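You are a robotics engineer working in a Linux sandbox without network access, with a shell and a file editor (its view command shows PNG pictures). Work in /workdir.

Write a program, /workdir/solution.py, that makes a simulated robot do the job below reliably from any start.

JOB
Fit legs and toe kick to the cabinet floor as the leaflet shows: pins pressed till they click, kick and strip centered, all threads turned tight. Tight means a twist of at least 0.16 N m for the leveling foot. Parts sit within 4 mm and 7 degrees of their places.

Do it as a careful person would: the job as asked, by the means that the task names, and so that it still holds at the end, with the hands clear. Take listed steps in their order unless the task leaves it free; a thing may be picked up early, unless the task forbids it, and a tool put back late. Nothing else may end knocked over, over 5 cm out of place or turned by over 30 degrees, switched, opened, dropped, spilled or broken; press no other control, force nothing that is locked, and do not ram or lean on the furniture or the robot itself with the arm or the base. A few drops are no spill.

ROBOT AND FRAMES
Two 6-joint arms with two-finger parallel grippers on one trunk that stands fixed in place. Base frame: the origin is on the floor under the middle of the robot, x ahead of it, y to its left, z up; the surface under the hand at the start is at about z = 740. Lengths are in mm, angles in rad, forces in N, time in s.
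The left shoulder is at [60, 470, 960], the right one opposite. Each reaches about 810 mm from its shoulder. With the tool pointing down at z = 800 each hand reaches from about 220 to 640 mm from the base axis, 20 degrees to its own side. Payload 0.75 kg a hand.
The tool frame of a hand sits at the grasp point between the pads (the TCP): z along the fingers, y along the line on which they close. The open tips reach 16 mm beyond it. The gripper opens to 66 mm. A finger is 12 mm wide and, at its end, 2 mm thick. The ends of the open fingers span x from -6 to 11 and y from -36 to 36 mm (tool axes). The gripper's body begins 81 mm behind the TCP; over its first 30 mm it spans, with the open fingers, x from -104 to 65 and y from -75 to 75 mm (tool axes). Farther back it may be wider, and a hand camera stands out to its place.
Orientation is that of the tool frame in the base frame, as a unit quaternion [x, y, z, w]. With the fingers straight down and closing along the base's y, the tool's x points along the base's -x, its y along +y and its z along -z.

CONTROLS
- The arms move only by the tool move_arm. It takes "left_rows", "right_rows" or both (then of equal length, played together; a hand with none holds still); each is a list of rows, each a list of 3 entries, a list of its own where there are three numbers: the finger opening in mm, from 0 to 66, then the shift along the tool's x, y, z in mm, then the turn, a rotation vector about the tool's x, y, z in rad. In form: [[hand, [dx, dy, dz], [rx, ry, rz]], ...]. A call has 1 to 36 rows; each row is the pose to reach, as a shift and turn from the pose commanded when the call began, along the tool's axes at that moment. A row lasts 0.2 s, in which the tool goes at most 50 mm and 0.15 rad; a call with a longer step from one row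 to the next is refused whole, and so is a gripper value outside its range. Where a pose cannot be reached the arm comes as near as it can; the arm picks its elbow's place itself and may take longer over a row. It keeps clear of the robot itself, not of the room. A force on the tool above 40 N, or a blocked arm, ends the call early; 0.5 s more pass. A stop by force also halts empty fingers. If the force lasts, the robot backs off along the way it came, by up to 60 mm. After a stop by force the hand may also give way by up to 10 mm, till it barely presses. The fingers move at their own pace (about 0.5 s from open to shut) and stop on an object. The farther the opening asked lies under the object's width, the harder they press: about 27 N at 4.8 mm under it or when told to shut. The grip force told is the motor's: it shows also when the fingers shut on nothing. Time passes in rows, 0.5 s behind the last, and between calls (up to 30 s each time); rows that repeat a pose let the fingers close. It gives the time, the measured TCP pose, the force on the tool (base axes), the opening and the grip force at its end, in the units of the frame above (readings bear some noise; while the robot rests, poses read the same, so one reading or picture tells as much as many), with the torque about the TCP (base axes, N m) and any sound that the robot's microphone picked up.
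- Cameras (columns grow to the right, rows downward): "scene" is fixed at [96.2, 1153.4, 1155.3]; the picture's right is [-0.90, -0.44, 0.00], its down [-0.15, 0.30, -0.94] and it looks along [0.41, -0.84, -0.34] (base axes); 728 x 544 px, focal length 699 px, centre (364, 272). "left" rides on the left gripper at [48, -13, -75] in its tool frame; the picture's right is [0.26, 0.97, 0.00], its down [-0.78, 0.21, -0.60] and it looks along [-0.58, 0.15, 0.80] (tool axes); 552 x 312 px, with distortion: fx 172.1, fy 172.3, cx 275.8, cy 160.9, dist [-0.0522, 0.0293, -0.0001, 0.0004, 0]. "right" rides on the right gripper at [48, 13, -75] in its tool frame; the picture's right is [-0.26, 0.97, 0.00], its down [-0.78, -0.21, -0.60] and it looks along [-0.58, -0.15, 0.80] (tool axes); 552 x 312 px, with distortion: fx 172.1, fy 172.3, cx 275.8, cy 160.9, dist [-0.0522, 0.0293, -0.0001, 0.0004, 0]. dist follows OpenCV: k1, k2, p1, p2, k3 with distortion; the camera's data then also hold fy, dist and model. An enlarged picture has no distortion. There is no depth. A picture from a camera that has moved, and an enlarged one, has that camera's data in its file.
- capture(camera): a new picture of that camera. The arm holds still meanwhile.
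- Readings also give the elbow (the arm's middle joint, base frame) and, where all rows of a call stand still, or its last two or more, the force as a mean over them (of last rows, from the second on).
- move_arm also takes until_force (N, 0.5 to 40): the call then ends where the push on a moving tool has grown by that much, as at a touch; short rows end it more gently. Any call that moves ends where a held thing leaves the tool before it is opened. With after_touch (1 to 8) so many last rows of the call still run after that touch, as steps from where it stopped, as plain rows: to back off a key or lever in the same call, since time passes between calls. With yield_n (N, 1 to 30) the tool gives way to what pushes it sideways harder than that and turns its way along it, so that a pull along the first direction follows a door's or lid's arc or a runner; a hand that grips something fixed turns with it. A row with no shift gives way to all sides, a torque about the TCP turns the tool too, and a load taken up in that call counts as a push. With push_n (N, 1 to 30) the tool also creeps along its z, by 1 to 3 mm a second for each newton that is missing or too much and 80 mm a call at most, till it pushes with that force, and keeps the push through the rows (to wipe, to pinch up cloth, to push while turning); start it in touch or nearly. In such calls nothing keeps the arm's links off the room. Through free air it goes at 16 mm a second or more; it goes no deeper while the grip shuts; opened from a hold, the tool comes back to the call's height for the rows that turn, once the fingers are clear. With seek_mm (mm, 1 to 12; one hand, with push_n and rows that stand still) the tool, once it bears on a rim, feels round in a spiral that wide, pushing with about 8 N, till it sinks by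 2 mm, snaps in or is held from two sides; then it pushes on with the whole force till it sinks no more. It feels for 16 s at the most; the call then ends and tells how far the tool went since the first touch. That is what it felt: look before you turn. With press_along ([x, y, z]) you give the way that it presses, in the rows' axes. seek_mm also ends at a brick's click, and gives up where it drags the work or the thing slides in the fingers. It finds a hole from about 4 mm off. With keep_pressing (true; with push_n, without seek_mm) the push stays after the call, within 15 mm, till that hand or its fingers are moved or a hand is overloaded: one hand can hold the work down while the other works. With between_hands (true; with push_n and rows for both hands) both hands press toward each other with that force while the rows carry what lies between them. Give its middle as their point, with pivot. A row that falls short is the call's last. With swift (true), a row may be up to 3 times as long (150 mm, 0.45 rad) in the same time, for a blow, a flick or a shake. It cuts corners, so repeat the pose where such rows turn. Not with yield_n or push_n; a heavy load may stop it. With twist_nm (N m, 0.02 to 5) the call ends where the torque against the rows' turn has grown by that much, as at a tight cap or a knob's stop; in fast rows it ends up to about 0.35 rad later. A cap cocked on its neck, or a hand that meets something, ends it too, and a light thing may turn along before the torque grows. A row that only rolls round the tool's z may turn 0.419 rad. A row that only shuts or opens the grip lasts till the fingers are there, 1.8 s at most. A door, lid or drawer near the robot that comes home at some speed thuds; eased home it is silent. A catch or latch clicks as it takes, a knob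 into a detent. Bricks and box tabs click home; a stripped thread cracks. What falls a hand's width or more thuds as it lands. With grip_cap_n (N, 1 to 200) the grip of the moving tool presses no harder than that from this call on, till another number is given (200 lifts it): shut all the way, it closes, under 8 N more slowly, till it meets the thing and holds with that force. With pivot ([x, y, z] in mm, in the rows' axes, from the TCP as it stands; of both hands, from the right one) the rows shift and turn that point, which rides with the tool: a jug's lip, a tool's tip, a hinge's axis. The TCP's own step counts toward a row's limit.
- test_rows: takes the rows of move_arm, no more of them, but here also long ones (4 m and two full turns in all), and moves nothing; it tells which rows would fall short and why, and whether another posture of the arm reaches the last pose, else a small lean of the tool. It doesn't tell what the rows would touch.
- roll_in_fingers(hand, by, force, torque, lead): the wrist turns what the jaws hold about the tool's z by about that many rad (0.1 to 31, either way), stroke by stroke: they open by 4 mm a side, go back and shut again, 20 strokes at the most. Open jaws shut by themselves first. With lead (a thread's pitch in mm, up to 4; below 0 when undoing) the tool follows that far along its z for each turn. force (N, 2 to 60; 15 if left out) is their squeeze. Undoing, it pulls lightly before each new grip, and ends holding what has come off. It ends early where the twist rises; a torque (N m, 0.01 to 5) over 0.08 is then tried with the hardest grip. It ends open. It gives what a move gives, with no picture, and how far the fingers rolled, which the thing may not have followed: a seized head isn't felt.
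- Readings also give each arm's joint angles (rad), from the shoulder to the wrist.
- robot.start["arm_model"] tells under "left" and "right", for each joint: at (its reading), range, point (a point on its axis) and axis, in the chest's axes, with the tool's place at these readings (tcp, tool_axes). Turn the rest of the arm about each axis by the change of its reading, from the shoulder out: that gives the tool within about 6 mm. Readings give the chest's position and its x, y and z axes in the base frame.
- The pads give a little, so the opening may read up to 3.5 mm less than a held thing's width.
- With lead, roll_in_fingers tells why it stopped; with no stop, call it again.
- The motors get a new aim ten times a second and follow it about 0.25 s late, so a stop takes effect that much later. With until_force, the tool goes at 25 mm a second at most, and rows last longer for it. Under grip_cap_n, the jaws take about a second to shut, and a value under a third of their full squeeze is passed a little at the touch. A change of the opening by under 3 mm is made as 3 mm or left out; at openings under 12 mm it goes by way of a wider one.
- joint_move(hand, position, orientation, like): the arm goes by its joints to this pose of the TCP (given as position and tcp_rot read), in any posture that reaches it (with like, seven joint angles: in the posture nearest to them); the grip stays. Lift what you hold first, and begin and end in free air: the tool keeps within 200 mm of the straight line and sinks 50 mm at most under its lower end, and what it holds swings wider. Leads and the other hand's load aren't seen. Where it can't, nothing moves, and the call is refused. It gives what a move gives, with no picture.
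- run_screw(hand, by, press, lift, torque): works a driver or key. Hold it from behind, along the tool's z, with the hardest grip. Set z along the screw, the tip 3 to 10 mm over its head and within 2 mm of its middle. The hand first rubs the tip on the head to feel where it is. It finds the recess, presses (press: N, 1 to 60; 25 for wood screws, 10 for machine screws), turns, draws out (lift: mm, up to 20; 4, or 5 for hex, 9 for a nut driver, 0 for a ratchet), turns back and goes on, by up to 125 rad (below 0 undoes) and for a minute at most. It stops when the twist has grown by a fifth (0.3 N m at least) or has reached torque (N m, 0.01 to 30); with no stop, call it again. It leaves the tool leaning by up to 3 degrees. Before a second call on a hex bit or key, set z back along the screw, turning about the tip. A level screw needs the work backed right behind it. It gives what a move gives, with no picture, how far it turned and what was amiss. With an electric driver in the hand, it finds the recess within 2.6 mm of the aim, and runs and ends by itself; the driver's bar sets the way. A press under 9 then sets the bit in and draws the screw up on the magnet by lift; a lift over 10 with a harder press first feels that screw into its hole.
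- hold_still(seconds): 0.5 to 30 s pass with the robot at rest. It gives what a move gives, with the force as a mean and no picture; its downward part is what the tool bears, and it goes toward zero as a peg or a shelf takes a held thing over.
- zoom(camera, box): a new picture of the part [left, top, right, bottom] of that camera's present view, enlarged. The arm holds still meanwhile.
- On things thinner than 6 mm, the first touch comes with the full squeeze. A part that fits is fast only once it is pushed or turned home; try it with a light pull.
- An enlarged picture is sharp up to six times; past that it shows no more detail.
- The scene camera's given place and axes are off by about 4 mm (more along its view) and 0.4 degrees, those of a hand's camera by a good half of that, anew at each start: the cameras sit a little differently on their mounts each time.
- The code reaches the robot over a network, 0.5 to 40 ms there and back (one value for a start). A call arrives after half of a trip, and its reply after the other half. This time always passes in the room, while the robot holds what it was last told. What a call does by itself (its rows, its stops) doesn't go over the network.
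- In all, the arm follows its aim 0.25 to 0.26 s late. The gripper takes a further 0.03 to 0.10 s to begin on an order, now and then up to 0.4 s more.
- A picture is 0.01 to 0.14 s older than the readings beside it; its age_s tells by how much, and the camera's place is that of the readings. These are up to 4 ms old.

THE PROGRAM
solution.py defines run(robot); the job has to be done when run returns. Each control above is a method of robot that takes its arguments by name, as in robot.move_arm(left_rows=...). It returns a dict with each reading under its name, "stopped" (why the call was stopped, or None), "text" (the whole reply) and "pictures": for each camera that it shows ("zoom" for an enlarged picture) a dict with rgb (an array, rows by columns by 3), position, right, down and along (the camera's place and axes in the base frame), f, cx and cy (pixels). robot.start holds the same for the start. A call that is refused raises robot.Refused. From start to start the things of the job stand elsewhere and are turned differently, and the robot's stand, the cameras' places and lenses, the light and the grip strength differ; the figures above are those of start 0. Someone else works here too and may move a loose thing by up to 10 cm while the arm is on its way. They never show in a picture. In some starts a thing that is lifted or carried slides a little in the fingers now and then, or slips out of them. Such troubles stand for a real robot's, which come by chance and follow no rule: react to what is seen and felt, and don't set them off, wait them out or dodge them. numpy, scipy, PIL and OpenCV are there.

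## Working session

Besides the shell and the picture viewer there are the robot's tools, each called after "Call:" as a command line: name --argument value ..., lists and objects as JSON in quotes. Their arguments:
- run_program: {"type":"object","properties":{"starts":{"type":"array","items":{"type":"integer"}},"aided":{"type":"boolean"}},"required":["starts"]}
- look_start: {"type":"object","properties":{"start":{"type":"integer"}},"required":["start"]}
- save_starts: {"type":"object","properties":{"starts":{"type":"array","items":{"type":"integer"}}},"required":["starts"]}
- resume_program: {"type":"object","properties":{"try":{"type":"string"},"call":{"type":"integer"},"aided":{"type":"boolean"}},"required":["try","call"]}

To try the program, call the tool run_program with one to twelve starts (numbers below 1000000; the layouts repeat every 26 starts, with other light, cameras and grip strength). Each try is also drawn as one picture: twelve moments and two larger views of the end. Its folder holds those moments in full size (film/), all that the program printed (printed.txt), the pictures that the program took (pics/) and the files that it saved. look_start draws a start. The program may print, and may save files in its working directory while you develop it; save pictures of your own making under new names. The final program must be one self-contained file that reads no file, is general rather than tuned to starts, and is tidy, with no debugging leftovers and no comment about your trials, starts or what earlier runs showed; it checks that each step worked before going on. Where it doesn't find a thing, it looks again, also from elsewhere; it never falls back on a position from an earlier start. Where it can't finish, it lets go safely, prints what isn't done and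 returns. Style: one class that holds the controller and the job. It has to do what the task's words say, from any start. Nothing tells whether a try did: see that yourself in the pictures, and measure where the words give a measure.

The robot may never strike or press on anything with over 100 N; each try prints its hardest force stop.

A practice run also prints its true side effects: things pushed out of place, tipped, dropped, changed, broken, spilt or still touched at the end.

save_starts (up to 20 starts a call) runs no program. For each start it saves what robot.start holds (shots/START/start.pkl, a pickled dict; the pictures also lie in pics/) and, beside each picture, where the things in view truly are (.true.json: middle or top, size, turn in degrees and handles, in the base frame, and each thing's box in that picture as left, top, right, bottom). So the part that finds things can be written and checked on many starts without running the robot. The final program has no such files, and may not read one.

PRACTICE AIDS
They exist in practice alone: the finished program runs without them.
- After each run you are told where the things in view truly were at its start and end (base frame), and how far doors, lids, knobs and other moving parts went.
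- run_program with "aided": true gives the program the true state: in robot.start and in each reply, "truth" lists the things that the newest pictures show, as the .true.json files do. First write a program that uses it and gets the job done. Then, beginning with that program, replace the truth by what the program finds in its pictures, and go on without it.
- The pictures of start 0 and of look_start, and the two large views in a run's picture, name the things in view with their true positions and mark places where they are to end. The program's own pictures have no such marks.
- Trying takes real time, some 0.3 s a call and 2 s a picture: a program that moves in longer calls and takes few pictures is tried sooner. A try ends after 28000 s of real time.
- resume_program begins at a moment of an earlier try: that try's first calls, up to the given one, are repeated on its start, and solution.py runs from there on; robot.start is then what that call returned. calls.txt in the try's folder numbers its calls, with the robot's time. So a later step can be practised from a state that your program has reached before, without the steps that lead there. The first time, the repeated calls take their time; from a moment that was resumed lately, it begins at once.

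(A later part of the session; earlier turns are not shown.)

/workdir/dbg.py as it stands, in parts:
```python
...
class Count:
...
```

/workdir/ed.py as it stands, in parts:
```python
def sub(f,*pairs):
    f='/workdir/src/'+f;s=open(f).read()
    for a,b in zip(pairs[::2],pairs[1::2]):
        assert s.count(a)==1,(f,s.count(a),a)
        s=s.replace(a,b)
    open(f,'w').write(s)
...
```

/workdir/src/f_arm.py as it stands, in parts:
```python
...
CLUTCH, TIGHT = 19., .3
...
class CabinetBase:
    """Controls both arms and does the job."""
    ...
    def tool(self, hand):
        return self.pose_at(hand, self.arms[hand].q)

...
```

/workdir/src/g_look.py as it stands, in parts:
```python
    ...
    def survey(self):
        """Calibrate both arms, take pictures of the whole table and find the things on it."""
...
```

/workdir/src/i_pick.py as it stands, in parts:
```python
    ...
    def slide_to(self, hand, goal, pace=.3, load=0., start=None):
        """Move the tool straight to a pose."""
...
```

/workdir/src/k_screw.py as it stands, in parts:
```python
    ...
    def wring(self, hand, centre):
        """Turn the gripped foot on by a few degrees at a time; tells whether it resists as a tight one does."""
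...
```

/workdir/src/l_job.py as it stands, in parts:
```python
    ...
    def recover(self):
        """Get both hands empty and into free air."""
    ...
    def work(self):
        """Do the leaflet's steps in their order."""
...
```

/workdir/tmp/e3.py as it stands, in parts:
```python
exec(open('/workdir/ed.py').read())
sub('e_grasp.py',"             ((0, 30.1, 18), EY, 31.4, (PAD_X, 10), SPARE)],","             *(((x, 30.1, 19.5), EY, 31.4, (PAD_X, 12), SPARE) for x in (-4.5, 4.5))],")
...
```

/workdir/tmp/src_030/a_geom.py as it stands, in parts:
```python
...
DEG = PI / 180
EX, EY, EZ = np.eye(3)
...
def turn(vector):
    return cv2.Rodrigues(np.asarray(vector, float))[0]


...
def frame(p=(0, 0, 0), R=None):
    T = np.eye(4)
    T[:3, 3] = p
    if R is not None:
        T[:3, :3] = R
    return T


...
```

```bash
cd /workdir; cat src/k_screw.py src/l_job.py src/z_run.py; cat dbg.py explib.py exp.py build.sh
```

```text
    # ------------------------------------------------------------ screwing

    def stroke_for(self, foot):
        """The hand and the tool poses, in the foot's frame, of the best clockwise stroke around a foot."""
        best = -np.inf, None, None
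        for hold in holds('foot'):
            lean = angle_between(hold.T[2, :3], -EZ)
            if lean < .65:
                tools = np.array([frame(R=turn(-EZ * a * DEG)) @ inv(hold.T) for a in range(0, 720, 10)])
                for hand in SIDE:
                    world = frame(foot.T[:3, 3]) @ tools
                    extra = self.hardness(hand, world, 25) - over(lean, 0, .5)
                    smooth = abs(np.diff(inverse(hand, world), axis=0)).max(1) < .5
                    runs = ''.join('x' if ok else ' ' for ok in (extra[1:] < 4) & (extra[:-1] < 4) & smooth)
                    run = max(runs.split() or [''], key=len)
                    worth = min(len(run), 16) - 8 * lean
                    if len(run) > 3 and worth > best[0]:
                        best = worth, hand, tools[runs.index(run):][:len(run) + 1]
        if best[1] is None:
            raise Trouble('no hand can turn the foot')
        return best[1:]

    def twist(self, hand):
        """The torque with which the hand turns clockwise about the vertical."""
        axis = self.tool(hand)[:3, 2]
        return self.arms[hand].torque @ axis / axis[2]

    def wring(self, hand, centre):
        """Turn the gripped foot on by a few degrees at a time; tells whether it resists as a tight one does."""
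        start = frame(-centre) @ self.tool(hand)
        for degrees in (2, 4, 7, 11, 16, 24):
            self.slide_to(hand, frame(centre, turn(-EZ * degrees * DEG)) @ start)
            if self.twist(hand) > TIGHT:
                return True
        return False

    def tighten(self, foot, seat):
        """Screw a foot down stroke by stroke; the capped grip slips before the thread can suffer.

        Tells whether the foot was on its leg.
        """
        hand, stroke = self.stroke_for(foot)
        arm, stroke = self.arms[hand], stroke @ frame(5 * EZ)
        self.park(OTHER[hand])
        turns, tight = 0., False
        while not tight:
            if turns > 6:
                raise Trouble('a foot did not get tight')
            afresh = not (turns and arm.synced)
            if afresh:
                arm.opening = 60.
                self.hover(hand, moved(frame(foot.T[:3, 3]) @ stroke[0], EZ * 35))
                found = self.sight(hand, foot, foot.T)
                if not credible('foot', found):
                    return False
            centre = np.r_[found.T[:2, 3], foot.T[2, 3] - 1]
            poses = frame(centre) @ stroke
            if afresh:
                self.settle(hand, poses[0])
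            elif not self.trace(hand, poses[::-1], 3.3, swift=True):
                raise Trouble('the %s hand met something' % hand)
            self.set_fingers(hand, 0, grip_cap_n=CLUTCH)
            if not 41 < arm.width < 49:
                raise Trouble('the fingers missed the foot')
            for part in np.array_split(np.arange(1, len(poses)), np.ceil((len(poses) - 1) / 14)):
                whole = self.trace(hand, poses[part[0] - 1:part[-1] + 1], 3., swift=True, twist_nm=TIGHT)
                turns += len(part) / 36
                foot.T[2, 3] = max(foot.T[2, 3] - .85 * THREAD_PITCH * len(part) / 36, seat[2, 3])
                if not whole or self.twist(hand) > .6 * TIGHT:
                    tight = self.twist(hand) > TIGHT or self.wring(hand, centre)
                if tight or not whole:
                    break
            self.set_fingers(hand, 58)
            if tight or not arm.synced:
                self.rise(hand, 40)
        return True

    # ------------------------------------------------------------ the job

    def bring(self, kind, place, rise):
        """Get a part of a kind into a hand with a hold that suits a place in the panel's frame; returns that hand."""
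        choice = [self.busy] if self.busy else [t for t in self.things if t.kind == kind and not t.fitted]
        if not choice or not any(thing is choice[0] for thing in self.things):
            self.busy = self.busy or Record(kind=kind, T=self.panel.T, fitted=False)
            choice = [self.busy]
            self.rediscover(self.busy, middle_of(self.busy))
        for _ in range(8):
            goals = twins(kind, self.panel.T @ place)
            moves = [self.plan(thing, goals, rise, False) for thing in choice]
            if min(move.cost if move else np.inf for move in moves) > (11 if kind == 'pin' else 3):
                moves = [self.plan(thing, goals, rise) for thing in choice]
            if not any(moves):
                raise Trouble('no hand can bring a %s to its place' % kind)
            move = min(filter(None, moves), key=lambda move: move.cost)
            self.busy, choice = move.thing, [move.thing]
            if not self.pick(move):
                continue
            if move.last:
                self.arms[move.hand].held.T = self.arms[move.hand].held.T @ inv(goals[move.way]) @ goals[0]
                return move.hand
            self.put_down(move.hand, move.goal)
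        raise Trouble('the %s could not be taken' % kind)

    def stage_strip(self):
        """Lay the strip ready on the panel if the fitted kick would keep the hand from taking it."""
        self.busy = None
        goals = twins('strip', self.panel.T @ FITS['strip'].seats[0] @ hooked('strip', 1, 1, FITS['strip'].entry))
        for strip in [thing for thing in self.things if thing.kind == 'strip']:
            things = self.things
            self.things = [thing for thing in things if thing.kind != 'kick'] + [
                Record(kind='kick', T=self.panel.T @ FITS['kick'].seats[0] @ frame(R=turn(-EX * a))) for a in (0, .11)]
            move = self.plan(strip, goals, 35, False)
            self.things = things
            staging = self.plan(strip, twins('strip', self.panel.T @ LANES['strip']), 130, False)
            if staging and (move is None or move.cost > staging.cost + 4):
                self.put_down(self.bring('strip', LANES['strip'], 130), self.panel.T @ LANES['strip'])
        self.busy = None

    def insert(self, kind, slot):
        """Put a part of a kind into its place; returns its seat as measured."""
        way, place = FITS[kind], FITS[kind].seats[slot]
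        base = self.fitted.get((way.base, slot), self.panel)
        if kind == 'strip':
            place = inv(self.panel.T) @ self.fitted['kick', 0].T @ inv(FITS['kick'].seats[0]) @ place
            place[0, 3] = 0
        if kind in BARS:
            hand = self.bring(kind, place @ hooked(kind, 1, 1, way.entry), 35)
            seat = self.hook(hand, base, place, way)
        else:
            hand = self.bring(kind, place, way.entry + 30)
            self.busy.clicks = self.clicks
            seat = self.enter(hand, base, place, way)
            level = THREAD_TRAVEL * (kind == 'foot')
            if self.sink(hand, seat, level, way.force) > (7.5 if kind == 'pin' else 4.5):
                raise Trouble('the %s did not go down' % kind)
        self.release(hand, 14 if kind == 'foot' else 10)
        self.busy.T = self.panel.T @ place @ frame(EZ * THREAD_TRAVEL * (kind == 'foot'))
        if kind in ('socket', 'leg', 'clip'):
            self.confirm(hand, self.busy, seat)
        return seat

    def finish(self, kind, seat):
        """Click, tighten or centre the part that was just put in; tells whether it was there."""
        if kind == 'pin':
            return self.clicks > self.busy.clicks or self.press(self.busy, seat)
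        if kind == 'foot':
            return self.tighten(self.busy, seat)
        return kind not in BARS or self.centre(self.busy)

    def complete(self, kind, slot):
        """Fit one part, starting over where something goes wrong."""
        self.busy, seat, last = None, None, Trouble('a %s does not stay in its place' % kind)
        for _ in range(7):
            try:
                if kind == 'kick' and not (self.busy and self.busy.kind == kind):
                    self.stage_strip()
                if seat is None:
                    seat = self.insert(kind, slot)
                if self.finish(kind, seat):
                    self.fitted[kind, slot], self.busy.fitted = self.busy, True
                    if kind not in BARS:
                        self.busy.T = self.panel.T @ FITS[kind].seats[slot]
                    return
                seat = None
            except self.mishaps as trouble:
                last = trouble
                self.recover()
        raise last

    def recover(self):
        """Get both hands empty and into free air."""
        for hand, arm in self.arms.items():
            held = arm.held
            if held and arm.width < 3:
                arm.held = None
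                held.thing.T = self.tool(hand) @ held.T
                self.things = [thing for thing in self.things if thing is not held.thing]
            elif not held and arm.opening == 0 and arm.width > 3:
                self.set_fingers(hand, arm.width + 12)
            if self.clearance(apply(self.tool(hand), self.bulk(hand))) < 12:
                self.rise(hand, 40, .3)
            if arm.held:
                rest = self.rests(held.thing, None)[0] if held.thing.kind in BARS else [held.source]
                self.put_down(hand, min(rest, key=lambda T: norm(gap(T, self.carried(hand))[3:])))

    def work(self):
        """Do the leaflet's steps in their order."""
        steps = [(kind, slot) for kind, way in FITS.items() for slot in range(len(way.seats))]
        try:
            self.survey()
            while steps:
                self.complete(*steps[0])
                steps.pop(0)
        except self.mishaps as trouble:
            print('Stopped because %s. Not done: %s.' % (trouble, ', '.join('%s %d' % (k, n + 1) for k, n in steps)))
        for hand in SIDE:
            try:
                self.park(hand)
            except self.mishaps as trouble:
                print('The %s hand stays where it is: %s.' % (hand, trouble))


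def run(robot):
    CabinetBase(robot).work()


import sys, pickle, time, os, traceback, glob
np.set_printoptions(suppress=True,precision=1,linewidth=220)
_t0=time.time();_log=open('log.txt','a');_n=[0]
def log(*a):
    print(f'[{time.time()-_t0:4.0f} #{_n[0]}]',*[round(x,2) if isinstance(x,float) else x for x in a],file=_log,flush=True)
def slim(v): return dict(rgb=np.clip(v.raw,0,255).astype(np.uint8),f=v.f,cx=v.centre[0]+.5,cy=v.centre[1]+.5,T=v.T,tool=v.tool,hand=v.hand,q=v.q,width=v.width)
_mv=make_view
def make_view(p):
    v=_mv(p);v.raw=p['rgb'];v.n=_n[0];return v
class Count:
    def __init__(s,r): s._r=r
    def __getattr__(s,k):
        a=getattr(s._r,k)
        if k in('start','Refused'): return a
        def f(**kw):
            _n[0]+=1;r=a(**kw)
            if k not in('zoom','capture'):
                t=r['text'];extra=[l for l in t.split('\n') if not l.startswith(('left_','right_','chest','clock','left joints','right joints','stops so far'))]
                if extra: log('TEXT',k,' | '.join(extra)[:400])
                print(_n[0],k,{a:b for a,b in kw.items() if 'rows' not in a},r.get('clock'),r['stopped'],' | '.join(extra)[:700],file=open('replies.txt','a'))
            return r
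        return f
def g6(A,B): return gap(A,B)*[1,1,1,57.3,57.3,57.3]
def save(j,name):
    pickle.dump(({k:v for k,v in vars(j).items() if k not in('robot','mishaps') and not callable(v)},_n[0]),open(f'{name}.state','wb'));log('STATE',name)
def restore(robot,f):
    d,n=pickle.load(open('/workdir/runs/'+f+'.state','rb'));j=CabinetBase.__new__(CabinetBase);vars(j).update(d);j.robot=Count(robot);_n[0]=n;j.mishaps=(Trouble,ValueError,robot.Refused)
    if not hasattr(j,'clicks'):
        j.clicks=0;j.fitted={(t.kind,t.slot):t for t in j.things if hasattr(t,'slot')}
        for (k,s),t in j.fitted.items(): t.T=j.panel.T@FITS[k].seats[s]
        for a in j.arms.values():
            a.synced=True
            if a.held: a.held.score=0;a.held.hold.pinch=apply(a.held.hold.T,a.held.hold.point)
    if not hasattr(j,'vacant'): j.vacant=[]
    c=j.clicks;j.note(robot.start);j.clicks=c
    if not hasattr(j,'scene'): j.scene=lens_of(pickle.load(open('/workdir/shots/'+f.split('start')[1].split('/')[0]+'/start.pkl','rb'))['pictures']['scene'])
    return j
def overlay(view,items,name,screens=()):
    im=(255*(np.clip(view.rgb,0,255)/255)**.6).astype(np.uint8);im=cv2.resize(im,None,fx=1.5,fy=1.5,interpolation=cv2.INTER_CUBIC)
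    for s,T,col in items:
        P=visible_edges(view,s,T,screens)[0]
        for (u,v) in (project(view,P)[0]+.5)*1.5-.5: cv2.circle(im,(int(u*16),int(v*16)),12,col,-1,cv2.LINE_AA,4)
    os.makedirs('ov',exist_ok=True);cv2.imwrite(f'ov/{view.n:04d}_{name}.jpg',im[...,::-1])
_fit=fit;SHOW=[False]
def fit(s,T0,prior,views,screens=(),blur=4.,start=None):
    r=_fit(s,T0,prior,views,screens,blur,start)
    if SHOW[0] and len(views)==1 and hasattr(views[0],'n') and sys._getframe(1).f_code.co_name not in('agree','find_near','<genexpr>','sight_panel') and sys._getframe(2).f_code.co_name!='<genexpr>':
        if SHOW[0]>1: pickle.dump((_n[0],[k for k in SHAPES if SHAPES[k] is s],T0,prior,dict(rgb=views[0].raw,f=views[0].f,cx=views[0].centre[0]+.5,cy=views[0].centre[1]+.5),views[0].T,views[0].screens,screens,blur,r.T),open('fits.pkl','ab'))
        k=[k for k in SHAPES if SHAPES[k] is s];k=k[0] if k else 'x'
        overlay(views[0],[(s,T0,(255,0,0)),(s,r.T,(0,255,0))],k,screens);log('  fit',k,float(r.score),int(r.seen),g6(r.T,T0),'sd',np.round(np.sqrt(np.diag(r.cov))*[1,1,1,57.3,57.3,57.3]*10).astype(int))
    return r
def traced(name,show=lambda a,r:r):
    f=getattr(CabinetBase,name)
    def g(self,*a,**k):
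        r=f(self,*a,**k);log(name,*show(self,a,r));return r
    setattr(CabinetBase,name,g)
traced('settle',lambda j,a,r:(r,'trim',(j.arms[a[0]].trim*1e3).round()))
traced('rediscover',lambda j,a,r:(a[0].kind,middle_of(a[0])))
_send=CabinetBase.send
def _s(self,hand,poses,**o):
    r=_send(self,hand,poses,**o);a=self.arms[hand]
    pickle.dump((_n[0],hand,[inverse(hand,p) for p in poses],a.q,a.force,a.torque,r,bool(o)),open('moves.pkl','ab'));return r
CabinetBase.send=_s

def logged(name,pre=None,post=None):
    f=getattr(CabinetBase,name)
    def g(self,*a,**k):
        if pre: pre(self,*a)
        try: r=f(self,*a,**k)
        except Exception as e:
            if not hasattr(e,'told'): e.told=1;log('TROUBLE',repr(e),' < '.join(f'{x.name}:{x.lineno}' for x in traceback.extract_tb(e.__traceback__)[::-1] if x.name!='g'))
            raise
        if post: post(self,r,*a)
        return r
    setattr(CabinetBase,name,g)
def _tilt(T): return int(round(np.degrees(angle_between(T[:3,2],-EZ))))
logged('pick',lambda j,m:log('PICK',m.thing.kind,middle_of(m.thing).round(),m.hand,'cost',float(m.cost),'last',m.last,'tilt',_tilt(m.source@m.stance),_tilt(m.goal@inv(m.hold.T)),'swing',(rotvec(m.stance@m.hold.T)/DEG).round(),'w',m.hold.width,'to',m.goal[:3,3].round()))
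logged('peck',None,lambda j,r,h,seat,entry,nose,aside:log('  peck',r,aside[:2],apply(inv(seat)@j.carried(h),nose)-nose-entry*EZ))
logged('sink',None,lambda j,r,h,seat,level,f:log('  sink',level,float(r),g6(j.carried(h),seat),j.arms[h].force))
logged('trace',None,lambda j,r,h,P,*a:log('  trace',len(P),g6(j.tool(h),P[-1]),'twist',float(j.arms[h].torque@j.tool(h)[:3,2]),'F',j.arms[h].force))
logged('sight_bar',None,lambda j,r,b:log('BAR',r,g6(inv(j.panel.T)@b.T,FITS[b.kind].seats[0])))
logged('shift',None,lambda j,r,h,seat,l:log('  shift',g6(inv(seat)@j.carried(h),frame(EZ*l))))
logged('stroke_for',None,lambda j,r,*a:log('stroke',r[0],len(r[1]),_tilt(r[1][0])))
logged('follow_panel',lambda j,h:log('follow_panel',j.panel.T[:3,3]),lambda j,r,h:log('  ->',j.panel.T[:3,3],heading(j.panel.T)/DEG))
logged('recover',lambda j:log('RECOVER',[(h,a.width,bool(a.held)) for h,a in j.arms.items()]))
def _sv(j,r):
    import resource
    log('THINGS',' '.join('%s:%.2f'%(t.kind,t.score) for t in j.things if hasattr(t,'score')),'MB',resource.getrusage(resource.RUSAGE_SELF).ru_maxrss//1024);save(j,'survey');SHOW[0]=1
logged('survey',None,_sv)
logged('complete',lambda j,k,s:log('STEP',k,s),lambda j,r,k,s:(log('DONE',k,s,'clock',j.arms['left'].reply['clock']),save(j,k+str(s))))
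for _k in('insert','press','tighten','centre','park'): logged(_k)
def rest_of(j,skip=()):
    try:
        for kind,way in FITS.items():
            for slot in range(len(way.seats)):
                if (kind,slot) not in j.fitted and (kind,slot) not in skip and kind not in skip: j.complete(kind,slot)
    except j.mishaps as e: print('Stopped',e)
    for h in SIDE: j.park(h)
_tw=CabinetBase.twist
def _t(j,h):
    r=_tw(j,h)
    if sys._getframe(1).f_code.co_name=='wring': log('  wring',float(r),j.arms[h].width,j.arms[h].reply[h+'_grasp_force'])
    return r
CabinetBase.twist=_t
def run(robot):
    j=restore(robot,'024_start0/foot');h='left';a=j.arms[h];seat=j.seat;O=np.zeros(3);t=a.held.thing;SHOW[0]=1
    for k in range(4):
        if j.peck(h,seat,12,O,O): break
    j.sink(h,seat,5,3);j.release(h,14);t.T=j.panel.T@FITS['foot'].seats[0]@frame([0,0,5])
    print(j.tighten(t,seat))
    hand,stroke=j.stroke_for(t);P=frame(t.T[:3,3]-EZ)@stroke@frame(5*EZ)
    j.hover(h,moved(P[0],35*EZ));f=j.sight(h,t,t.T);P=frame([*f.T[:2,3],t.T[2,3]-1])@stroke@frame(5*EZ);j.settle(h,P[0]);j.set_fingers(h,0,grip_cap_n=CLUTCH)
    for k in range(6): j.trace(h,P[k:k+2],1.)
    j.set_fingers(h,58);j.rise(h,40)
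#!/bin/bash
# usage: build.sh [experiment file]   (no argument: the final program)
cd /workdir
if [ -n "$1" ]; then cat src/[a-y]_*.py dbg.py explib.py $1 > solution.py; else cat src/[a-z]_*.py > solution.py; fi
python3 -m py_compile solution.py && rm -rf __pycache__/solution*
```

```bash
cd /workdir; cat ed.py; python3 - <<'E'
exec(open('/workdir/ed.py').read())
sub('k_screw','''        start = frame(-centre) @ self.tool(hand)
        for degrees in (2, 4, 7, 11, 16, 24):
            self.slide_to(hand, frame(centre, turn(-EZ * degrees * DEG)) @ start)
            if self.twist(hand) > TIGHT:
                return True
        return False
''','''        start, firm = frame(-centre) @ self.tool(hand), 0
        for degrees in (4, 10, 17, 25, 33):
            self.slide_to(hand, frame(centre, turn(-EZ * degrees * DEG)) @ start)
            twist = self.twist(hand)
            firm += twist > TIGHT
            if firm == 2 or twist > 1.6 * TIGHT:
                return True
        return False
''','''tight = self.twist(hand) > TIGHT or self.wring(hand, centre)''','''tight = self.wring(hand, centre)''')
E
grep -n "wring" src/k_screw.py
```

```text
def sub(f,*pairs):
    f='/workdir/src/'+f;s=open(f).read()
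    for a,b in zip(pairs[::2],pairs[1::2]):
        assert s.count(a)==1,(f,s.count(a),a)
        s=s.replace(a,b)
    open(f,'w').write(s)
def between(f,a,b):
    s=open('/workdir/src/'+f).read();i=s.index(a);return s[i:s.index(b,i)] if b else s[i:]
29:    def wring(self, hand, centre):
71:                    tight = self.twist(hand) > TIGHT or self.wring(hand, centre)Traceback (most recent call last):
  File "<stdin>", line 2, in <module>
  File "<string>", line 2, in sub
FileNotFoundError: [Errno 2] No such file or directory: '/workdir/src/k_screw'
```

```bash
cd /workdir; python3 - <<'E'
exec(open('/workdir/ed.py').read())
sub('k_screw.py','''        start = frame(-centre) @ self.tool(hand)
        for degrees in (2, 4, 7, 11, 16, 24):
            self.slide_to(hand, frame(centre, turn(-EZ * degrees * DEG)) @ start)
            if self.twist(hand) > TIGHT:
                return True
        return False
''','''        start, firm = frame(-centre) @ self.tool(hand), 0
        for degrees in (4, 10, 17, 25, 33):
            self.slide_to(hand, frame(centre, turn(-EZ * degrees * DEG)) @ start)
            twist = self.twist(hand)
            firm += twist > TIGHT
            if firm == 2 or twist > 1.6 * TIGHT:
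                return True
        return False
''','''tight = self.twist(hand) > TIGHT or self.wring(hand, centre)''','''tight = self.wring(hand, centre)''')
sub('l_job.py','''            self.survey()
            while steps:''','''            try:
                self.survey()
            except self.mishaps:
                self.recover()
                self.survey()
            while steps:''')
E
cat > exp.py <<'E'
def run(robot):
    CabinetBase(Count(robot)).work()
E
./build.sh exp.py; free -m; df -h /workdir | tail -1; du -sh runs
```

```text
               total        used        free      shared  buff/cache   available
Mem:            3984         297        3761          13          98        3687
Swap:              0           0           0
/dev/vda        252G  2.3G   79G   3% /
930M	runs
```

Call:
run_program --starts '[0,1,2,3,4,5,6,7,9,10]'

```text
start 0: the program ran to its end; ended at 1332 s after 875 calls; force stops 0; side effects: none; picture: runs/032_start0/film.png
truly, at the start (base frame, mm): cabinet floor panel middle [410.0, 203.0, 749.0], turned -94.0 degrees; leg socket middle [308.0, 474.0, 757.0], turned 5.0 degrees; square leg middle [484.0, -93.0, 791.0], turned -161.0 degrees; leg socket middle [422.0, 544.0, 757.0], turned 14.0 degrees; square leg middle [633.0, -152.0, 791.0], turned 103.0 degrees; leg socket middle [519.0, 468.0, 757.0], turned 13.0 degrees; square leg middle [473.0, -192.0, 791.0], turned -84.0 degrees; leg socket middle [630.0, 665.0, 757.0], turned 98.0 degrees; square leg middle [590.0, -90.0, 791.0], turned -6.0 degrees; toe kick clip middle [723.0, 585.0, 754.0], turned -84.0 degrees; toe kick clip middle [583.0, 562.0, 754.0], turned -179.0 degrees; toe kick middle [649.0, 125.0, 786.0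], turned -84.0 degrees; sealing strip middle [577.0, 203.0, 748.0], turned -90.0 degrees; locking pin middle [521.0, 545.0, 748.0], turned -152.0 degrees; leveling foot middle [551.0, -169.0, 752.0], turned -69.0 degrees; locking pin middle [680.0, 464.0, 748.0], turned -171.0 degrees
truly, at the end (base frame, mm): cabinet floor panel middle [409.0, 202.0, 749.0], turned -94.0 degrees; leg socket middle [334.0, 341.0, 766.0], turned -95.0 degrees; square leg middle [455.0, 50.0, 813.0], turned 176.0 degrees; leg socket middle [455.0, 67.0, 766.0], turned 86.0 degrees; square leg middle [335.0, 358.0, 813.0], turned -7.0 degrees; leg socket middle [473.0, 331.0, 766.0], turned -94.0 degrees; square leg middle [476.0, 348.0, 813.0], turned 176.0 degrees; leg socket middle [316.0, 76.0, 766.0], turned 85.0 degrees; square leg middle [314.0, 58.0, 813.0], turned -5.0 degrees; toe kick clip middle [468.0, 49.0, 798.0], turned -94.0 degrees; toe kick clip middle [489.0, 347.0, 798.0], turned -94.0 degrees; toe kick middle [502.0, 197.0, 825.0], turned -94.0 degrees; sealing strip middle [505.0, 195.0, 861.0], turned -94.0 degrees; locking pin middle [457.0, 93.0, 762.0], turned 100.0 degrees; leveling foot middle [458.0, 50.0, 865.0], turned -2.0 degrees; locking pin middle [332.0, 314.0, 761.0], turned -94.0 degrees

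start 1: the program ran to its end; ended at 983 s after 658 calls; force stops 0; side effects: none; picture: runs/032_start1/film.png
truly, at the start (base frame, mm): cabinet floor panel middle [422.0, 205.0, 749.0], turned -88.0 degrees; leg socket middle [402.0, 460.0, 757.0], turned -21.0 degrees; square leg middle [394.0, -70.0, 791.0], turned 114.0 degrees; leg socket middle [359.0, 543.0, 757.0], turned 3.0 degrees; square leg middle [584.0, -63.0, 791.0], turned 178.0 degrees; leg socket middle [504.0, 455.0, 757.0], turned 90.0 degrees; square leg middle [467.0, -218.0, 791.0], turned -145.0 degrees; leg socket middle [486.0, 550.0, 757.0], turned 9.0 degrees; square leg middle [600.0, -250.0, 791.0], turned 86.0 degrees; toe kick clip middle [657.0, 567.0, 754.0], turned 8.0 degrees; toe kick clip middle [679.0, 480.0, 754.0], turned 62.0 degrees; toe kick middle [641.0, 180.0, 786.0], turned -96.0 degrees; sealing strip middle [578.0, 200.0, 748.0], turned -90.0 degrees; locking pin middle [442.0, 699.0, 748.0], turned -142.0 degrees; leveling foot middle [661.0, -112.0, 752.0], turned 152.0 degrees; locking pin middle [610.0, 665.0, 748.0], turned -22.0 degrees
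truly, at the end (base frame, mm): cabinet floor panel middle [422.0, 204.0, 749.0], turned -88.0 degrees; leg socket middle [333.0, 334.0, 766.0], turned -88.0 degrees; square leg middle [473.0, 356.0, 813.0], turned 90.0 degrees; leg socket middle [340.0, 70.0, 766.0], turned 92.0 degrees; square leg middle [340.0, 53.0, 813.0], turned -178.0 degrees; leg socket middle [480.0, 74.0, 766.0], turned 92.0 degrees; square leg middle [480.0, 57.0, 813.0], turned -178.0 degrees; leg socket middle [473.0, 338.0, 766.0], turned -90.0 degrees; square leg middle [332.0, 351.0, 813.0], turned 92.0 degrees; toe kick clip middle [493.0, 57.0, 798.0], turned -88.0 degrees; toe kick clip middle [486.0, 356.0, 798.0], turned -90.0 degrees; toe kick middle [641.0, 180.0, 786.0], turned -96.0 degrees; sealing strip middle [578.0, 200.0, 748.0], turned -90.0 degrees; locking pin middle [474.0, 312.0, 761.0], turned -78.0 degrees; leveling foot middle [661.0, -112.0, 752.0], turned 152.0 degrees; locking pin middle [334.0, 308.0, 761.0], turned -99.0 degrees
Stopped because the left hand cannot reach its aim. Not done: foot 2, foot 3, foot 4, kick 1, strip 1.

start 2: the program ran to its end; ended at 868 s after 600 calls; force stops 0; side effects: none; picture: runs/032_start2/film.png
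truly, at the start (base frame, mm): cabinet floor panel middle [415.0, 100.0, 749.0], turned -90.0 degrees; leg socket middle [368.0, 367.0, 757.0], turned 3.0 degrees; square leg middle [489.0, -175.0, 791.0], turned -22.0 degrees; leg socket middle [554.0, 592.0, 757.0], turned -174.0 degrees; square leg middle [317.0, -272.0, 791.0], turned -134.0 degrees; leg socket middle [480.0, 373.0, 757.0], turned 60.0 degrees; square leg middle [561.0, -158.0, 791.0], turned 25.0 degrees; leg socket middle [716.0, 232.0, 757.0], turned -91.0 degrees; square leg middle [499.0, -240.0, 791.0], turned -93.0 degrees; toe kick clip middle [565.0, 382.0, 754.0], turned -90.0 degrees; toe kick clip middle [664.0, 411.0, 754.0], turned 110.0 degrees; toe kick middle [631.0, 123.0, 786.0], turned -89.0 degrees; sealing strip middle [578.0, 85.0, 748.0], turned -91.0 degrees; locking pin middle [290.0, 362.0, 748.0], turned 155.0 degrees; leveling foot middle [571.0, -229.0, 752.0], turned -113.0 degrees; locking pin middle [566.0, 466.0, 748.0], turned 42.0 degrees
truly, at the end (base frame, mm): cabinet floor panel middle [416.0, 100.0, 749.0], turned -90.0 degrees; leg socket middle [332.0, 232.0, 766.0], turned -91.0 degrees; square leg middle [489.0, -175.0, 791.0], turned -22.0 degrees; leg socket middle [472.0, -32.0, 767.0], turned 90.0 degrees; square leg middle [317.0, -272.0, 791.0], turned -134.0 degrees; leg socket middle [472.0, 232.0, 766.0], turned -90.0 degrees; square leg middle [561.0, -158.0, 791.0], turned 25.0 degrees; leg socket middle [331.0, -33.0, 766.0], turned 90.0 degrees; square leg middle [499.0, -240.0, 791.0], turned -93.0 degrees; toe kick clip middle [565.0, 382.0, 754.0], turned -90.0 degrees; toe kick clip middle [664.0, 411.0, 754.0], turned 110.0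 degrees; toe kick middle [631.0, 123.0, 786.0], turned -90.0 degrees; sealing strip middle [578.0, 85.0, 748.0], turned -91.0 degrees; locking pin middle [290.0, 362.0, 748.0], turned 155.0 degrees; leveling foot middle [571.0, -229.0, 752.0], turned -113.0 degrees; locking pin middle [472.0, 205.0, 761.0], turned -70.0 degrees
Stopped because a pin was not found. Not done: pin 2, pin 3, pin 4, leg 1, leg 2, leg 3, leg 4, clip 1, clip 2, foot 1, foot 2, foot 3, foot 4, kick 1, strip 1.

start 3: the program ran to its end; ended at 1490 s after 963 calls; force stops 0; side effects: none; picture: runs/032_start3/film.png
truly, at the start (base frame, mm): cabinet floor panel middle [408.0, 102.0, 749.0], turned -94.0 degrees; leg socket middle [307.0, 358.0, 757.0], turned -12.0 degrees; square leg middle [315.0, -163.0, 791.0], turned -155.0 degrees; leg socket middle [344.0, 426.0, 757.0], turned 1.0 degrees; square leg middle [510.0, -146.0, 791.0], turned 163.0 degrees; leg socket middle [487.0, 373.0, 757.0], turned -37.0 degrees; square leg middle [504.0, -284.0, 791.0], turned -51.0 degrees; leg socket middle [463.0, 632.0, 757.0], turned 22.0 degrees; square leg middle [298.0, -260.0, 791.0], turned -24.0 degrees; toe kick clip middle [679.0, 465.0, 754.0], turned 158.0 degrees; toe kick clip middle [724.0, 341.0, 754.0], turned -5.0 degrees; toe kick middle [660.0, 89.0, 786.0], turned -91.0 degrees; sealing strip middle [607.0, 170.0, 748.0], turned -90.0 degrees; locking pin middle [578.0, 636.0, 748.0], turned -171.0 degrees; leveling foot middle [439.0, -429.0, 752.0], turned -22.0 degrees; locking pin middle [447.0, 478.0, 748.0], turned -154.0 degrees
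truly, at the end (base frame, mm): cabinet floor panel middle [409.0, 100.0, 749.0], turned -94.0 degrees; leg socket middle [314.0, -26.0, 766.0], turned 84.0 degrees; square leg middle [476.0, 245.0, 813.0], turned 176.0 degrees; leg socket middle [333.0, 238.0, 766.0], turned -96.0 degrees; square leg middle [454.0, -53.0, 813.0], turned 86.0 degrees; leg socket middle [453.0, -36.0, 766.0], turned 86.0 degrees; square leg middle [335.0, 255.0, 813.0], turned -6.0 degrees; leg socket middle [473.0, 228.0, 766.0], turned -94.0 degrees; square leg middle [312.0, -43.0, 813.0], turned -95.0 degrees; toe kick clip middle [489.0, 244.0, 798.0], turned -94.0 degrees; toe kick clip middle [466.0, -54.0, 798.0], turned -94.0 degrees; toe kick middle [501.0, 93.0, 825.0], turned -94.0 degrees; sealing strip middle [505.0, 94.0, 861.0], turned -94.0 degrees; locking pin middle [471.0, 201.0, 761.0], turned -69.0 degrees; leveling foot middle [456.0, -53.0, 865.0], turned -42.0 degrees; locking pin middle [456.0, -10.0, 761.0], turned 70.0 degrees

start 4: the program ran to its end; ended at 285 s after 186 calls; force stops 0; side effects: leg pin2 is still touched; picture: runs/032_start4/film.png
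truly, at the start (base frame, mm): cabinet floor panel middle [403.0, 222.0, 749.0], turned -91.0 degrees; leg socket middle [343.0, 455.0, 757.0], turned 0.0 degrees; square leg middle [519.0, -29.0, 791.0], turned 89.0 degrees; leg socket middle [476.0, 679.0, 757.0], turned -175.0 degrees; square leg middle [293.0, -148.0, 791.0], turned -33.0 degrees; leg socket middle [460.0, 514.0, 757.0], turned -98.0 degrees; square leg middle [463.0, -111.0, 791.0], turned 107.0 degrees; leg socket middle [558.0, 467.0, 757.0], turned -1.0 degrees; square leg middle [287.0, -250.0, 791.0], turned -126.0 degrees; toe kick clip middle [700.0, 370.0, 754.0], turned -16.0 degrees; toe kick clip middle [619.0, 575.0, 754.0], turned 174.0 degrees; toe kick middle [630.0, 223.0, 786.0], turned -94.0 degrees; sealing strip middle [572.0, 230.0, 748.0], turned -92.0 degrees; locking pin middle [665.0, 480.0, 748.0], turned 142.0 degrees; leveling foot middle [449.0, -286.0, 752.0], turned -171.0 degrees; locking pin middle [324.0, 684.0, 748.0], turned -180.0 degrees
truly, at the end (base frame, mm): cabinet floor panel middle [403.0, 222.0, 749.0], turned -91.0 degrees; leg socket middle [315.0, 91.0, 766.0], turned 89.0 degrees; square leg middle [519.0, -29.0, 791.0], turned 89.0 degrees; leg socket middle [455.0, 88.0, 766.0], turned 89.0 degrees; square leg middle [293.0, -148.0, 791.0], turned -33.0 degrees; leg socket middle [461.0, 353.0, 766.0], turned -90.0 degrees; square leg middle [463.0, -111.0, 791.0], turned 107.0 degrees; leg socket middle [321.0, 357.0, 766.0], turned -91.0 degrees; square leg middle [287.0, -250.0, 791.0], turned -126.0 degrees; toe kick clip middle [700.0, 370.0, 754.0], turned -16.0 degrees; toe kick clip middle [619.0, 575.0, 754.0], turned 174.0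 degrees; toe kick middle [630.0, 223.0, 786.0], turned -94.0 degrees; sealing strip middle [572.0, 230.0, 748.0], turned -92.0 degrees; locking pin middle [665.0, 480.0, 748.0], turned 142.0 degrees; leveling foot middle [449.0, -286.0, 752.0], turned -171.0 degrees; locking pin middle [324.0, 684.0, 748.0], turned -180.0 degrees
Stopped because no free way for the left hand. Not done: pin 1, pin 2, pin 3, pin 4, leg 1, leg 2, leg 3, leg 4, clip 1, clip 2, foot 1, foot 2, foot 3, foot 4, kick 1, strip 1.

start 5: the program ran to its end; ended at 1346 s after 880 calls; force stops 0; side effects: none; picture: runs/032_start5/film.png
truly, at the start (base frame, mm): cabinet floor panel middle [391.0, 88.0, 749.0], turned -92.0 degrees; leg socket middle [602.0, 614.0, 757.0], turned 65.0 degrees; square leg middle [370.0, -358.0, 791.0], turned 57.0 degrees; leg socket middle [452.0, 371.0, 757.0], turned -5.0 degrees; square leg middle [474.0, -249.0, 791.0], turned -98.0 degrees; leg socket middle [549.0, 385.0, 757.0], turned -83.0 degrees; square leg middle [520.0, -296.0, 791.0], turned -89.0 degrees; leg socket middle [310.0, 584.0, 757.0], turned -157.0 degrees; square leg middle [434.0, -159.0, 791.0], turned 14.0 degrees; toe kick clip middle [658.0, 373.0, 754.0], turned 79.0 degrees; toe kick clip middle [772.0, 413.0, 754.0], turned 88.0 degrees; toe kick middle [635.0, 99.0, 786.0], turned -90.0 degrees; sealing strip middle [550.0, 65.0, 748.0], turned -90.0 degrees; locking pin middle [371.0, 421.0, 748.0], turned 120.0 degrees; leveling foot middle [317.0, -192.0, 752.0], turned -123.0 degrees; locking pin middle [320.0, 345.0, 748.0], turned -6.0 degrees
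truly, at the end (base frame, mm): cabinet floor panel middle [391.0, 87.0, 749.0], turned -93.0 degrees; leg socket middle [451.0, 217.0, 766.0], turned -93.0 degrees; square leg middle [438.0, -65.0, 813.0], turned -3.0 degrees; leg socket middle [439.0, -48.0, 766.0], turned 87.0 degrees; square leg middle [299.0, -58.0, 813.0], turned 177.0 degrees; leg socket middle [312.0, 224.0, 766.0], turned -94.0 degrees; square leg middle [313.0, 241.0, 813.0], turned 85.0 degrees; leg socket middle [300.0, -41.0, 766.0], turned 87.0 degrees; square leg middle [453.0, 234.0, 813.0], turned -93.0 degrees; toe kick clip middle [466.0, 233.0, 798.0], turned -93.0 degrees; toe kick clip middle [451.0, -65.0, 798.0], turned -93.0 degrees; toe kick middle [481.0, 82.0, 826.0], turned -93.0 degrees; sealing strip middle [483.0, 85.0, 862.0], turned -93.0 degrees; locking pin middle [440.0, -21.0, 761.0], turned 71.0 degrees; leveling foot middle [438.0, -65.0, 864.0], turned -158.0 degrees; locking pin middle [451.0, 190.0, 761.0], turned -136.0 degrees

start 6: the program ran to its end; ended at 1457 s after 982 calls; force stops 0; side effects: none; picture: runs/032_start6/film.png
truly, at the start (base frame, mm): cabinet floor panel middle [413.0, 179.0, 749.0], turned -94.0 degrees; leg socket middle [316.0, 439.0, 757.0], turned -71.0 degrees; square leg middle [409.0, -200.0, 791.0], turned 141.0 degrees; leg socket middle [553.0, 707.0, 757.0], turned -21.0 degrees; square leg middle [293.0, -67.0, 791.0], turned 137.0 degrees; leg socket middle [419.0, 438.0, 757.0], turned -4.0 degrees; square leg middle [647.0, -84.0, 791.0], turned -72.0 degrees; leg socket middle [635.0, 547.0, 757.0], turned -95.0 degrees; square leg middle [593.0, -135.0, 791.0], turned 164.0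 degrees; toe kick clip middle [459.0, 689.0, 754.0], turned -151.0 degrees; toe kick clip middle [550.0, 503.0, 754.0], turned 127.0 degrees; toe kick middle [643.0, 192.0, 786.0], turned -89.0 degrees; sealing strip middle [581.0, 256.0, 748.0], turned 89.0 degrees; locking pin middle [549.0, 572.0, 748.0], turned -37.0 degrees; leveling foot middle [682.0, -235.0, 752.0], turned -26.0 degrees; locking pin middle [602.0, 638.0, 748.0], turned -146.0 degrees
truly, at the end (base frame, mm): cabinet floor panel middle [413.0, 178.0, 749.0], turned -94.0 degrees; leg socket middle [319.0, 52.0, 766.0], turned 85.0 degrees; square leg middle [459.0, 25.0, 813.0], turned -94.0 degrees; leg socket middle [477.0, 307.0, 766.0], turned -94.0 degrees; square leg middle [480.0, 325.0, 813.0], turned 86.0 degrees; leg socket middle [337.0, 316.0, 766.0], turned -95.0 degrees; square leg middle [318.0, 34.0, 813.0], turned -96.0 degrees; leg socket middle [458.0, 42.0, 766.0], turned 86.0 degrees; square leg middle [339.0, 334.0, 813.0], turned -7.0 degrees; toe kick clip middle [492.0, 324.0, 798.0], turned -94.0 degrees; toe kick clip middle [472.0, 25.0, 798.0], turned -94.0 degrees; toe kick middle [506.0, 175.0, 825.0], turned -94.0 degrees; sealing strip middle [556.0, 257.0, 748.0], turned 86.0 degrees; leveling foot middle [318.0, 34.0, 864.0], turned -50.0 degrees; locking pin middle [461.0, 69.0, 761.0], turned 59.0 degrees; leveling foot middle [461.0, 25.0, 865.0], turned 138.0 degrees
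Stopped because the left hand was stopped on its way. Not done: kick 1, strip 1.

start 7: the program ran to its end; ended at 258 s after 162 calls; force stops 0; side effects: leg socket2 is still touched; picture: runs/032_start7/film.png
truly, at the start (base frame, mm): cabinet floor panel middle [374.0, 137.0, 749.0], turned -91.0 degrees; leg socket middle [272.0, 455.0, 757.0], turned -110.0 degrees; square leg middle [399.0, -229.0, 791.0], turned 40.0 degrees; leg socket middle [356.0, 628.0, 757.0], turned -14.0 degrees; square leg middle [394.0, -104.0, 791.0], turned 143.0 degrees; leg socket middle [652.0, 284.0, 757.0], turned 68.0 degrees; square leg middle [588.0, -73.0, 791.0], turned -27.0 degrees; leg socket middle [444.0, 476.0, 757.0], turned -23.0 degrees; square leg middle [300.0, -107.0, 791.0], turned 106.0 degrees; toe kick clip middle [639.0, 393.0, 754.0], turned -60.0 degrees; toe kick clip middle [569.0, 568.0, 754.0], turned -176.0 degrees; toe kick middle [578.0, 154.0, 786.0], turned -91.0 degrees; sealing strip middle [528.0, 150.0, 748.0], turned -90.0 degrees; locking pin middle [430.0, 659.0, 748.0], turned 139.0 degrees; leveling foot middle [307.0, -236.0, 752.0], turned 131.0 degrees; locking pin middle [357.0, 393.0, 748.0], turned -92.0 degrees
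truly, at the end (base frame, mm): cabinet floor panel middle [374.0, 137.0, 749.0], turned -91.0 degrees; leg socket middle [427.0, 4.0, 766.0], turned 89.0 degrees; square leg middle [399.0, -229.0, 791.0], turned 40.0 degrees; leg socket middle [432.0, 268.0, 766.0], turned -91.0 degrees; square leg middle [394.0, -104.0, 791.0], turned 143.0 degrees; leg socket middle [283.0, 510.0, 998.0], turned -102.0 degrees; square leg middle [588.0, -73.0, 791.0], turned -27.0 degrees; leg socket middle [292.0, 272.0, 766.0], turned -91.0 degrees; square leg middle [300.0, -107.0, 791.0], turned 106.0 degrees; toe kick clip middle [639.0, 393.0, 754.0], turned -60.0 degrees; toe kick clip middle [569.0, 568.0, 754.0], turned -176.0 degrees; toe kick middle [578.0, 154.0, 786.0], turned -91.0 degrees; sealing strip middle [528.0, 150.0, 748.0], turned -90.0 degrees; locking pin middle [430.0, 659.0, 748.0], turned 139.0 degrees; leveling foot middle [307.0, -236.0, 752.0], turned 131.0 degrees; locking pin middle [357.0, 393.0, 748.0], turned -92.0 degrees
Stopped because no free way for the left hand. Not done: socket 4, pin 1, pin 2, pin 3, pin 4, leg 1, leg 2, leg 3, leg 4, clip 1, clip 2, foot 1, foot 2, foot 3, foot 4, kick 1, strip 1.

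start 9: the program ran to its end; ended at 1547 s after 963 calls; force stops 0; side effects: none; picture: runs/032_start9/film.png
truly, at the start (base frame, mm): cabinet floor panel middle [403.0, 156.0, 749.0], turned -89.0 degrees; leg socket middle [305.0, 434.0, 757.0], turned -15.0 degrees; square leg middle [558.0, -119.0, 791.0], turned -73.0 degrees; leg socket middle [324.0, 732.0, 757.0], turned -77.0 degrees; square leg middle [537.0, -301.0, 791.0], turned -61.0 degrees; leg socket middle [663.0, 492.0, 757.0], turned 25.0 degrees; square leg middle [374.0, -107.0, 791.0], turned 158.0 degrees; leg socket middle [497.0, 501.0, 757.0], turned 0.0 degrees; square leg middle [586.0, -51.0, 791.0], turned 122.0 degrees; toe kick clip middle [401.0, 517.0, 754.0], turned 110.0 degrees; toe kick clip middle [542.0, 687.0, 754.0], turned -15.0 degrees; toe kick middle [659.0, 150.0, 786.0], turned -97.0 degrees; sealing strip middle [571.0, 181.0, 748.0], turned -87.0 degrees; locking pin middle [317.0, 629.0, 748.0], turned 178.0 degrees; leveling foot middle [406.0, -310.0, 752.0], turned 83.0 degrees; locking pin middle [293.0, 574.0, 748.0], turned 133.0 degrees
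truly, at the end (base frame, mm): cabinet floor panel middle [404.0, 153.0, 749.0], turned -88.0 degrees; leg socket middle [323.0, 17.0, 766.0], turned 92.0 degrees; square leg middle [469.0, 5.0, 835.0], turned -9.0 degrees; leg socket middle [454.0, 287.0, 766.0], turned -89.0 degrees; square leg middle [313.0, 301.0, 813.0], turned -88.0 degrees; leg socket middle [464.0, 22.0, 766.0], turned 92.0 degrees; square leg middle [454.0, 305.0, 813.0], turned 91.0 degrees; leg socket middle [314.0, 283.0, 766.0], turned -88.0 degrees; square leg middle [323.0, 0.0, 813.0], turned 92.0 degrees; toe kick clip middle [484.0, 3.0, 798.0], turned -99.0 degrees; toe kick clip middle [467.0, 305.0, 798.0], turned -89.0 degrees; toe kick middle [659.0, 150.0, 786.0], turned -97.0 degrees; sealing strip middle [571.0, 181.0, 748.0], turned -87.0 degrees; locking pin middle [455.0, 261.0, 761.0], turned -88.0 degrees; leveling foot middle [454.0, 305.0, 864.0], turned 63.0 degrees; locking pin middle [462.0, 49.0, 761.0], turned 103.0 degrees
Stopped because no hand can bring a foot to its place. Not done: foot 2, foot 3, foot 4, kick 1, strip 1.

start 10: the program ran to its end; ended at 911 s after 597 calls; force stops 0; side effects: none; picture: runs/032_start10/film.png
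truly, at the start (base frame, mm): cabinet floor panel middle [397.0, 163.0, 749.0], turned -90.0 degrees; leg socket middle [333.0, 425.0, 757.0], turned 168.0 degrees; square leg middle [510.0, -100.0, 791.0], turned 0.0 degrees; leg socket middle [309.0, 523.0, 757.0], turned 19.0 degrees; square leg middle [476.0, -230.0, 791.0], turned 113.0 degrees; leg socket middle [500.0, 422.0, 757.0], turned 24.0 degrees; square leg middle [377.0, -200.0, 791.0], turned -120.0 degrees; leg socket middle [450.0, 712.0, 757.0], turned 73.0 degrees; square leg middle [323.0, -273.0, 791.0], turned 68.0 degrees; toe kick clip middle [679.0, 446.0, 754.0], turned 156.0 degrees; toe kick clip middle [618.0, 634.0, 754.0], turned -146.0 degrees; toe kick middle [611.0, 174.0, 786.0], turned -97.0 degrees; sealing strip middle [685.0, 197.0, 748.0], turned 88.0 degrees; locking pin middle [435.0, 563.0, 748.0], turned -157.0 degrees; leveling foot middle [308.0, -84.0, 752.0], turned 158.0 degrees; locking pin middle [618.0, 466.0, 748.0], turned -122.0 degrees
truly, at the end (base frame, mm): cabinet floor panel middle [397.0, 162.0, 749.0], turned -90.0 degrees; leg socket middle [313.0, 29.0, 766.0], turned 90.0 degrees; square leg middle [452.0, 312.0, 813.0], turned 89.0 degrees; leg socket middle [311.0, 295.0, 766.0], turned -90.0 degrees; square leg middle [312.0, 11.0, 813.0], turned 90.0 degrees; leg socket middle [453.0, 30.0, 766.0], turned 90.0 degrees; square leg middle [311.0, 312.0, 813.0], turned 0.0 degrees; leg socket middle [452.0, 295.0, 766.0], turned -91.0 degrees; square leg middle [452.0, 12.0, 813.0], turned -180.0 degrees; toe kick clip middle [466.0, 13.0, 798.0], turned -90.0 degrees; toe kick clip middle [465.0, 312.0, 798.0], turned -92.0 degrees;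 toe kick middle [611.0, 174.0, 786.0], turned -97.0 degrees; sealing strip middle [685.0, 197.0, 748.0], turned 88.0 degrees; locking pin middle [453.0, 57.0, 761.0], turned 65.0 degrees; leveling foot middle [452.0, 12.0, 869.0], turned 98.0 degrees; leveling foot middle [452.0, 312.0, 864.0], turned 59.0 degrees
Stopped because the left hand cannot reach its aim. Not done: foot 2, foot 3, foot 4, kick 1, strip 1.
```

```bash
cd /workdir; for s in 0 1 2 3 4 5 6 7 9 10; do echo "== $s"; grep -E "TROUBLE|rediscover|follow_panel" runs/032_start$s/log.txt | cut -c1-190 | head -12; done
```

```text
== 0
[ 849 #135] TROUBLE RuntimeError('the socket does not lie in the fingers as it should') sight_held:1523 < sight_target:1582 < aim:1597 < enter:1640 < insert:1941
[2348 #436] TROUBLE RuntimeError('the leg does not lie in the fingers as it should') sight_held:1523 < pick:1549
[2388 #451] TROUBLE RuntimeError('the leg does not lie in the fingers as it should') sight_held:1523 < pick:1549
== 1
[2558 #489] TROUBLE RuntimeError('the leg is not at its place') confirm:1725 < insert:1948
[3618 #651] TROUBLE RuntimeError('the left hand cannot reach its aim') lower:1448 < hover:1482 < tighten:1861
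[3620 #652] TROUBLE RuntimeError('the left hand cannot reach its aim') lower:1448 < hover:1482 < tighten:1861
[3622 #653] TROUBLE RuntimeError('the left hand cannot reach its aim') lower:1448 < hover:1482 < tighten:1861
[3624 #654] TROUBLE RuntimeError('the left hand cannot reach its aim') lower:1448 < hover:1482 < tighten:1861
[3626 #655] TROUBLE RuntimeError('the left hand cannot reach its aim') lower:1448 < hover:1482 < tighten:1861
[3629 #656] TROUBLE RuntimeError('the left hand cannot reach its aim') lower:1448 < hover:1482 < tighten:1861
[3631 #657] TROUBLE RuntimeError('the left hand cannot reach its aim') lower:1448 < hover:1482 < tighten:1861
== 2
[2008 #319] TROUBLE RuntimeError('a pin did not click') press:1746
[2118 #330] TROUBLE RuntimeError('a pin did not click') press:1746
[2368 #407] TROUBLE RuntimeError('a pin was not found') rediscover:1289 < pick:1537
[2531 #471] TROUBLE RuntimeError('a pin was not found') rediscover:1289 < bring:1895 < insert:1939
[2721 #535] TROUBLE RuntimeError('a pin was not found') rediscover:1289 < bring:1895 < insert:1939
[2913 #599] TROUBLE RuntimeError('a pin was not found') rediscover:1289 < bring:1895 < insert:1939
== 3
[ 997 #169] rediscover socket [302.8 358.3 757.5]
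[6479 #913] TROUBLE RuntimeError('the strip did not go in') hook:1682 < insert:1937
== 4
[1061 #184] TROUBLE RuntimeError('the pin did not go down') insert:1944
[1074 #185] TROUBLE RuntimeError('no free way for the left hand') travel:1067 < hover:1481 < put_down:1710 < recover:1993
== 5
[4603 #728] rediscover foot [ 728.6 -260.7  752. ]
[5293 #815] TROUBLE RuntimeError('the left hand was stopped on its way') travel:1073 < hover:1481 < aim:1596 < hook:1659 < insert:1937
[5309 #820] rediscover kick [600.  103.4 780. ]
== 6
[6948 #981] TROUBLE RuntimeError('the left hand was stopped on its way') travel:1073 < hover:1481 < put_down:1710 < stage_strip:1925 < complete:1965 < complete:1977
== 7
[ 649 #106] rediscover socket [363.5 463.2 757.5]
[ 892 #159] TROUBLE RuntimeError('the fingers missed the socket') pick:1547
[ 898 #160] TROUBLE RuntimeError('no free way for the left hand') travel:1067 < hover:1481 < put_down:1710 < recover:1993
== 9
[3895 #662] TROUBLE RuntimeError('the left hand cannot reach its aim') slide_to:1429 < wring:1839 < tighten:1879
[4315 #692] TROUBLE RuntimeError('the left hand cannot reach its aim') slide_to:1429 < wring:1839 < tighten:1879
[4704 #764] rediscover foot [380.9 144.2 777.8]
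[5015 #831] TROUBLE RuntimeError('a foot was not found') rediscover:1289 < pick:1537
[5314 #895] rediscover foot [379.7 187.5 777.8]
[5643 #962] rediscover foot [502.4  -6.1 770. ]
[5645 #962] TROUBLE RuntimeError('no hand can bring a foot to its place') bring:1902 < insert:1939
[5647 #962] TROUBLE RuntimeError('no hand can bring a foot to its place') bring:1902 < insert:1939
[5648 #962] TROUBLE RuntimeError('no hand can bring a foot to its place') bring:1902 < insert:1939
== 10
[3302 #590] TROUBLE RuntimeError('the left hand cannot reach its aim') lower:1448 < hover:1482 < tighten:1861
[3305 #591] TROUBLE RuntimeError('the left hand cannot reach its aim') lower:1448 < hover:1482 < tighten:1861
[3306 #592] TROUBLE RuntimeError('the left hand cannot reach its aim') lower:1448 < hover:1482 < tighten:1861
[3309 #593] TROUBLE RuntimeError('the left hand cannot reach its aim') lower:1448 < hover:1482 < tighten:1861
[3311 #594] TROUBLE RuntimeError('the left hand cannot reach its aim') lower:1448 < hover:1482 < tighten:1861
[3313 #595] TROUBLE RuntimeError('the left hand cannot reach its aim') lower:1448 < hover:1482 < tighten:1861
[3315 #596] TROUBLE RuntimeError('the left hand cannot reach its aim') lower:1448 < hover:1482 < tighten:1861
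```

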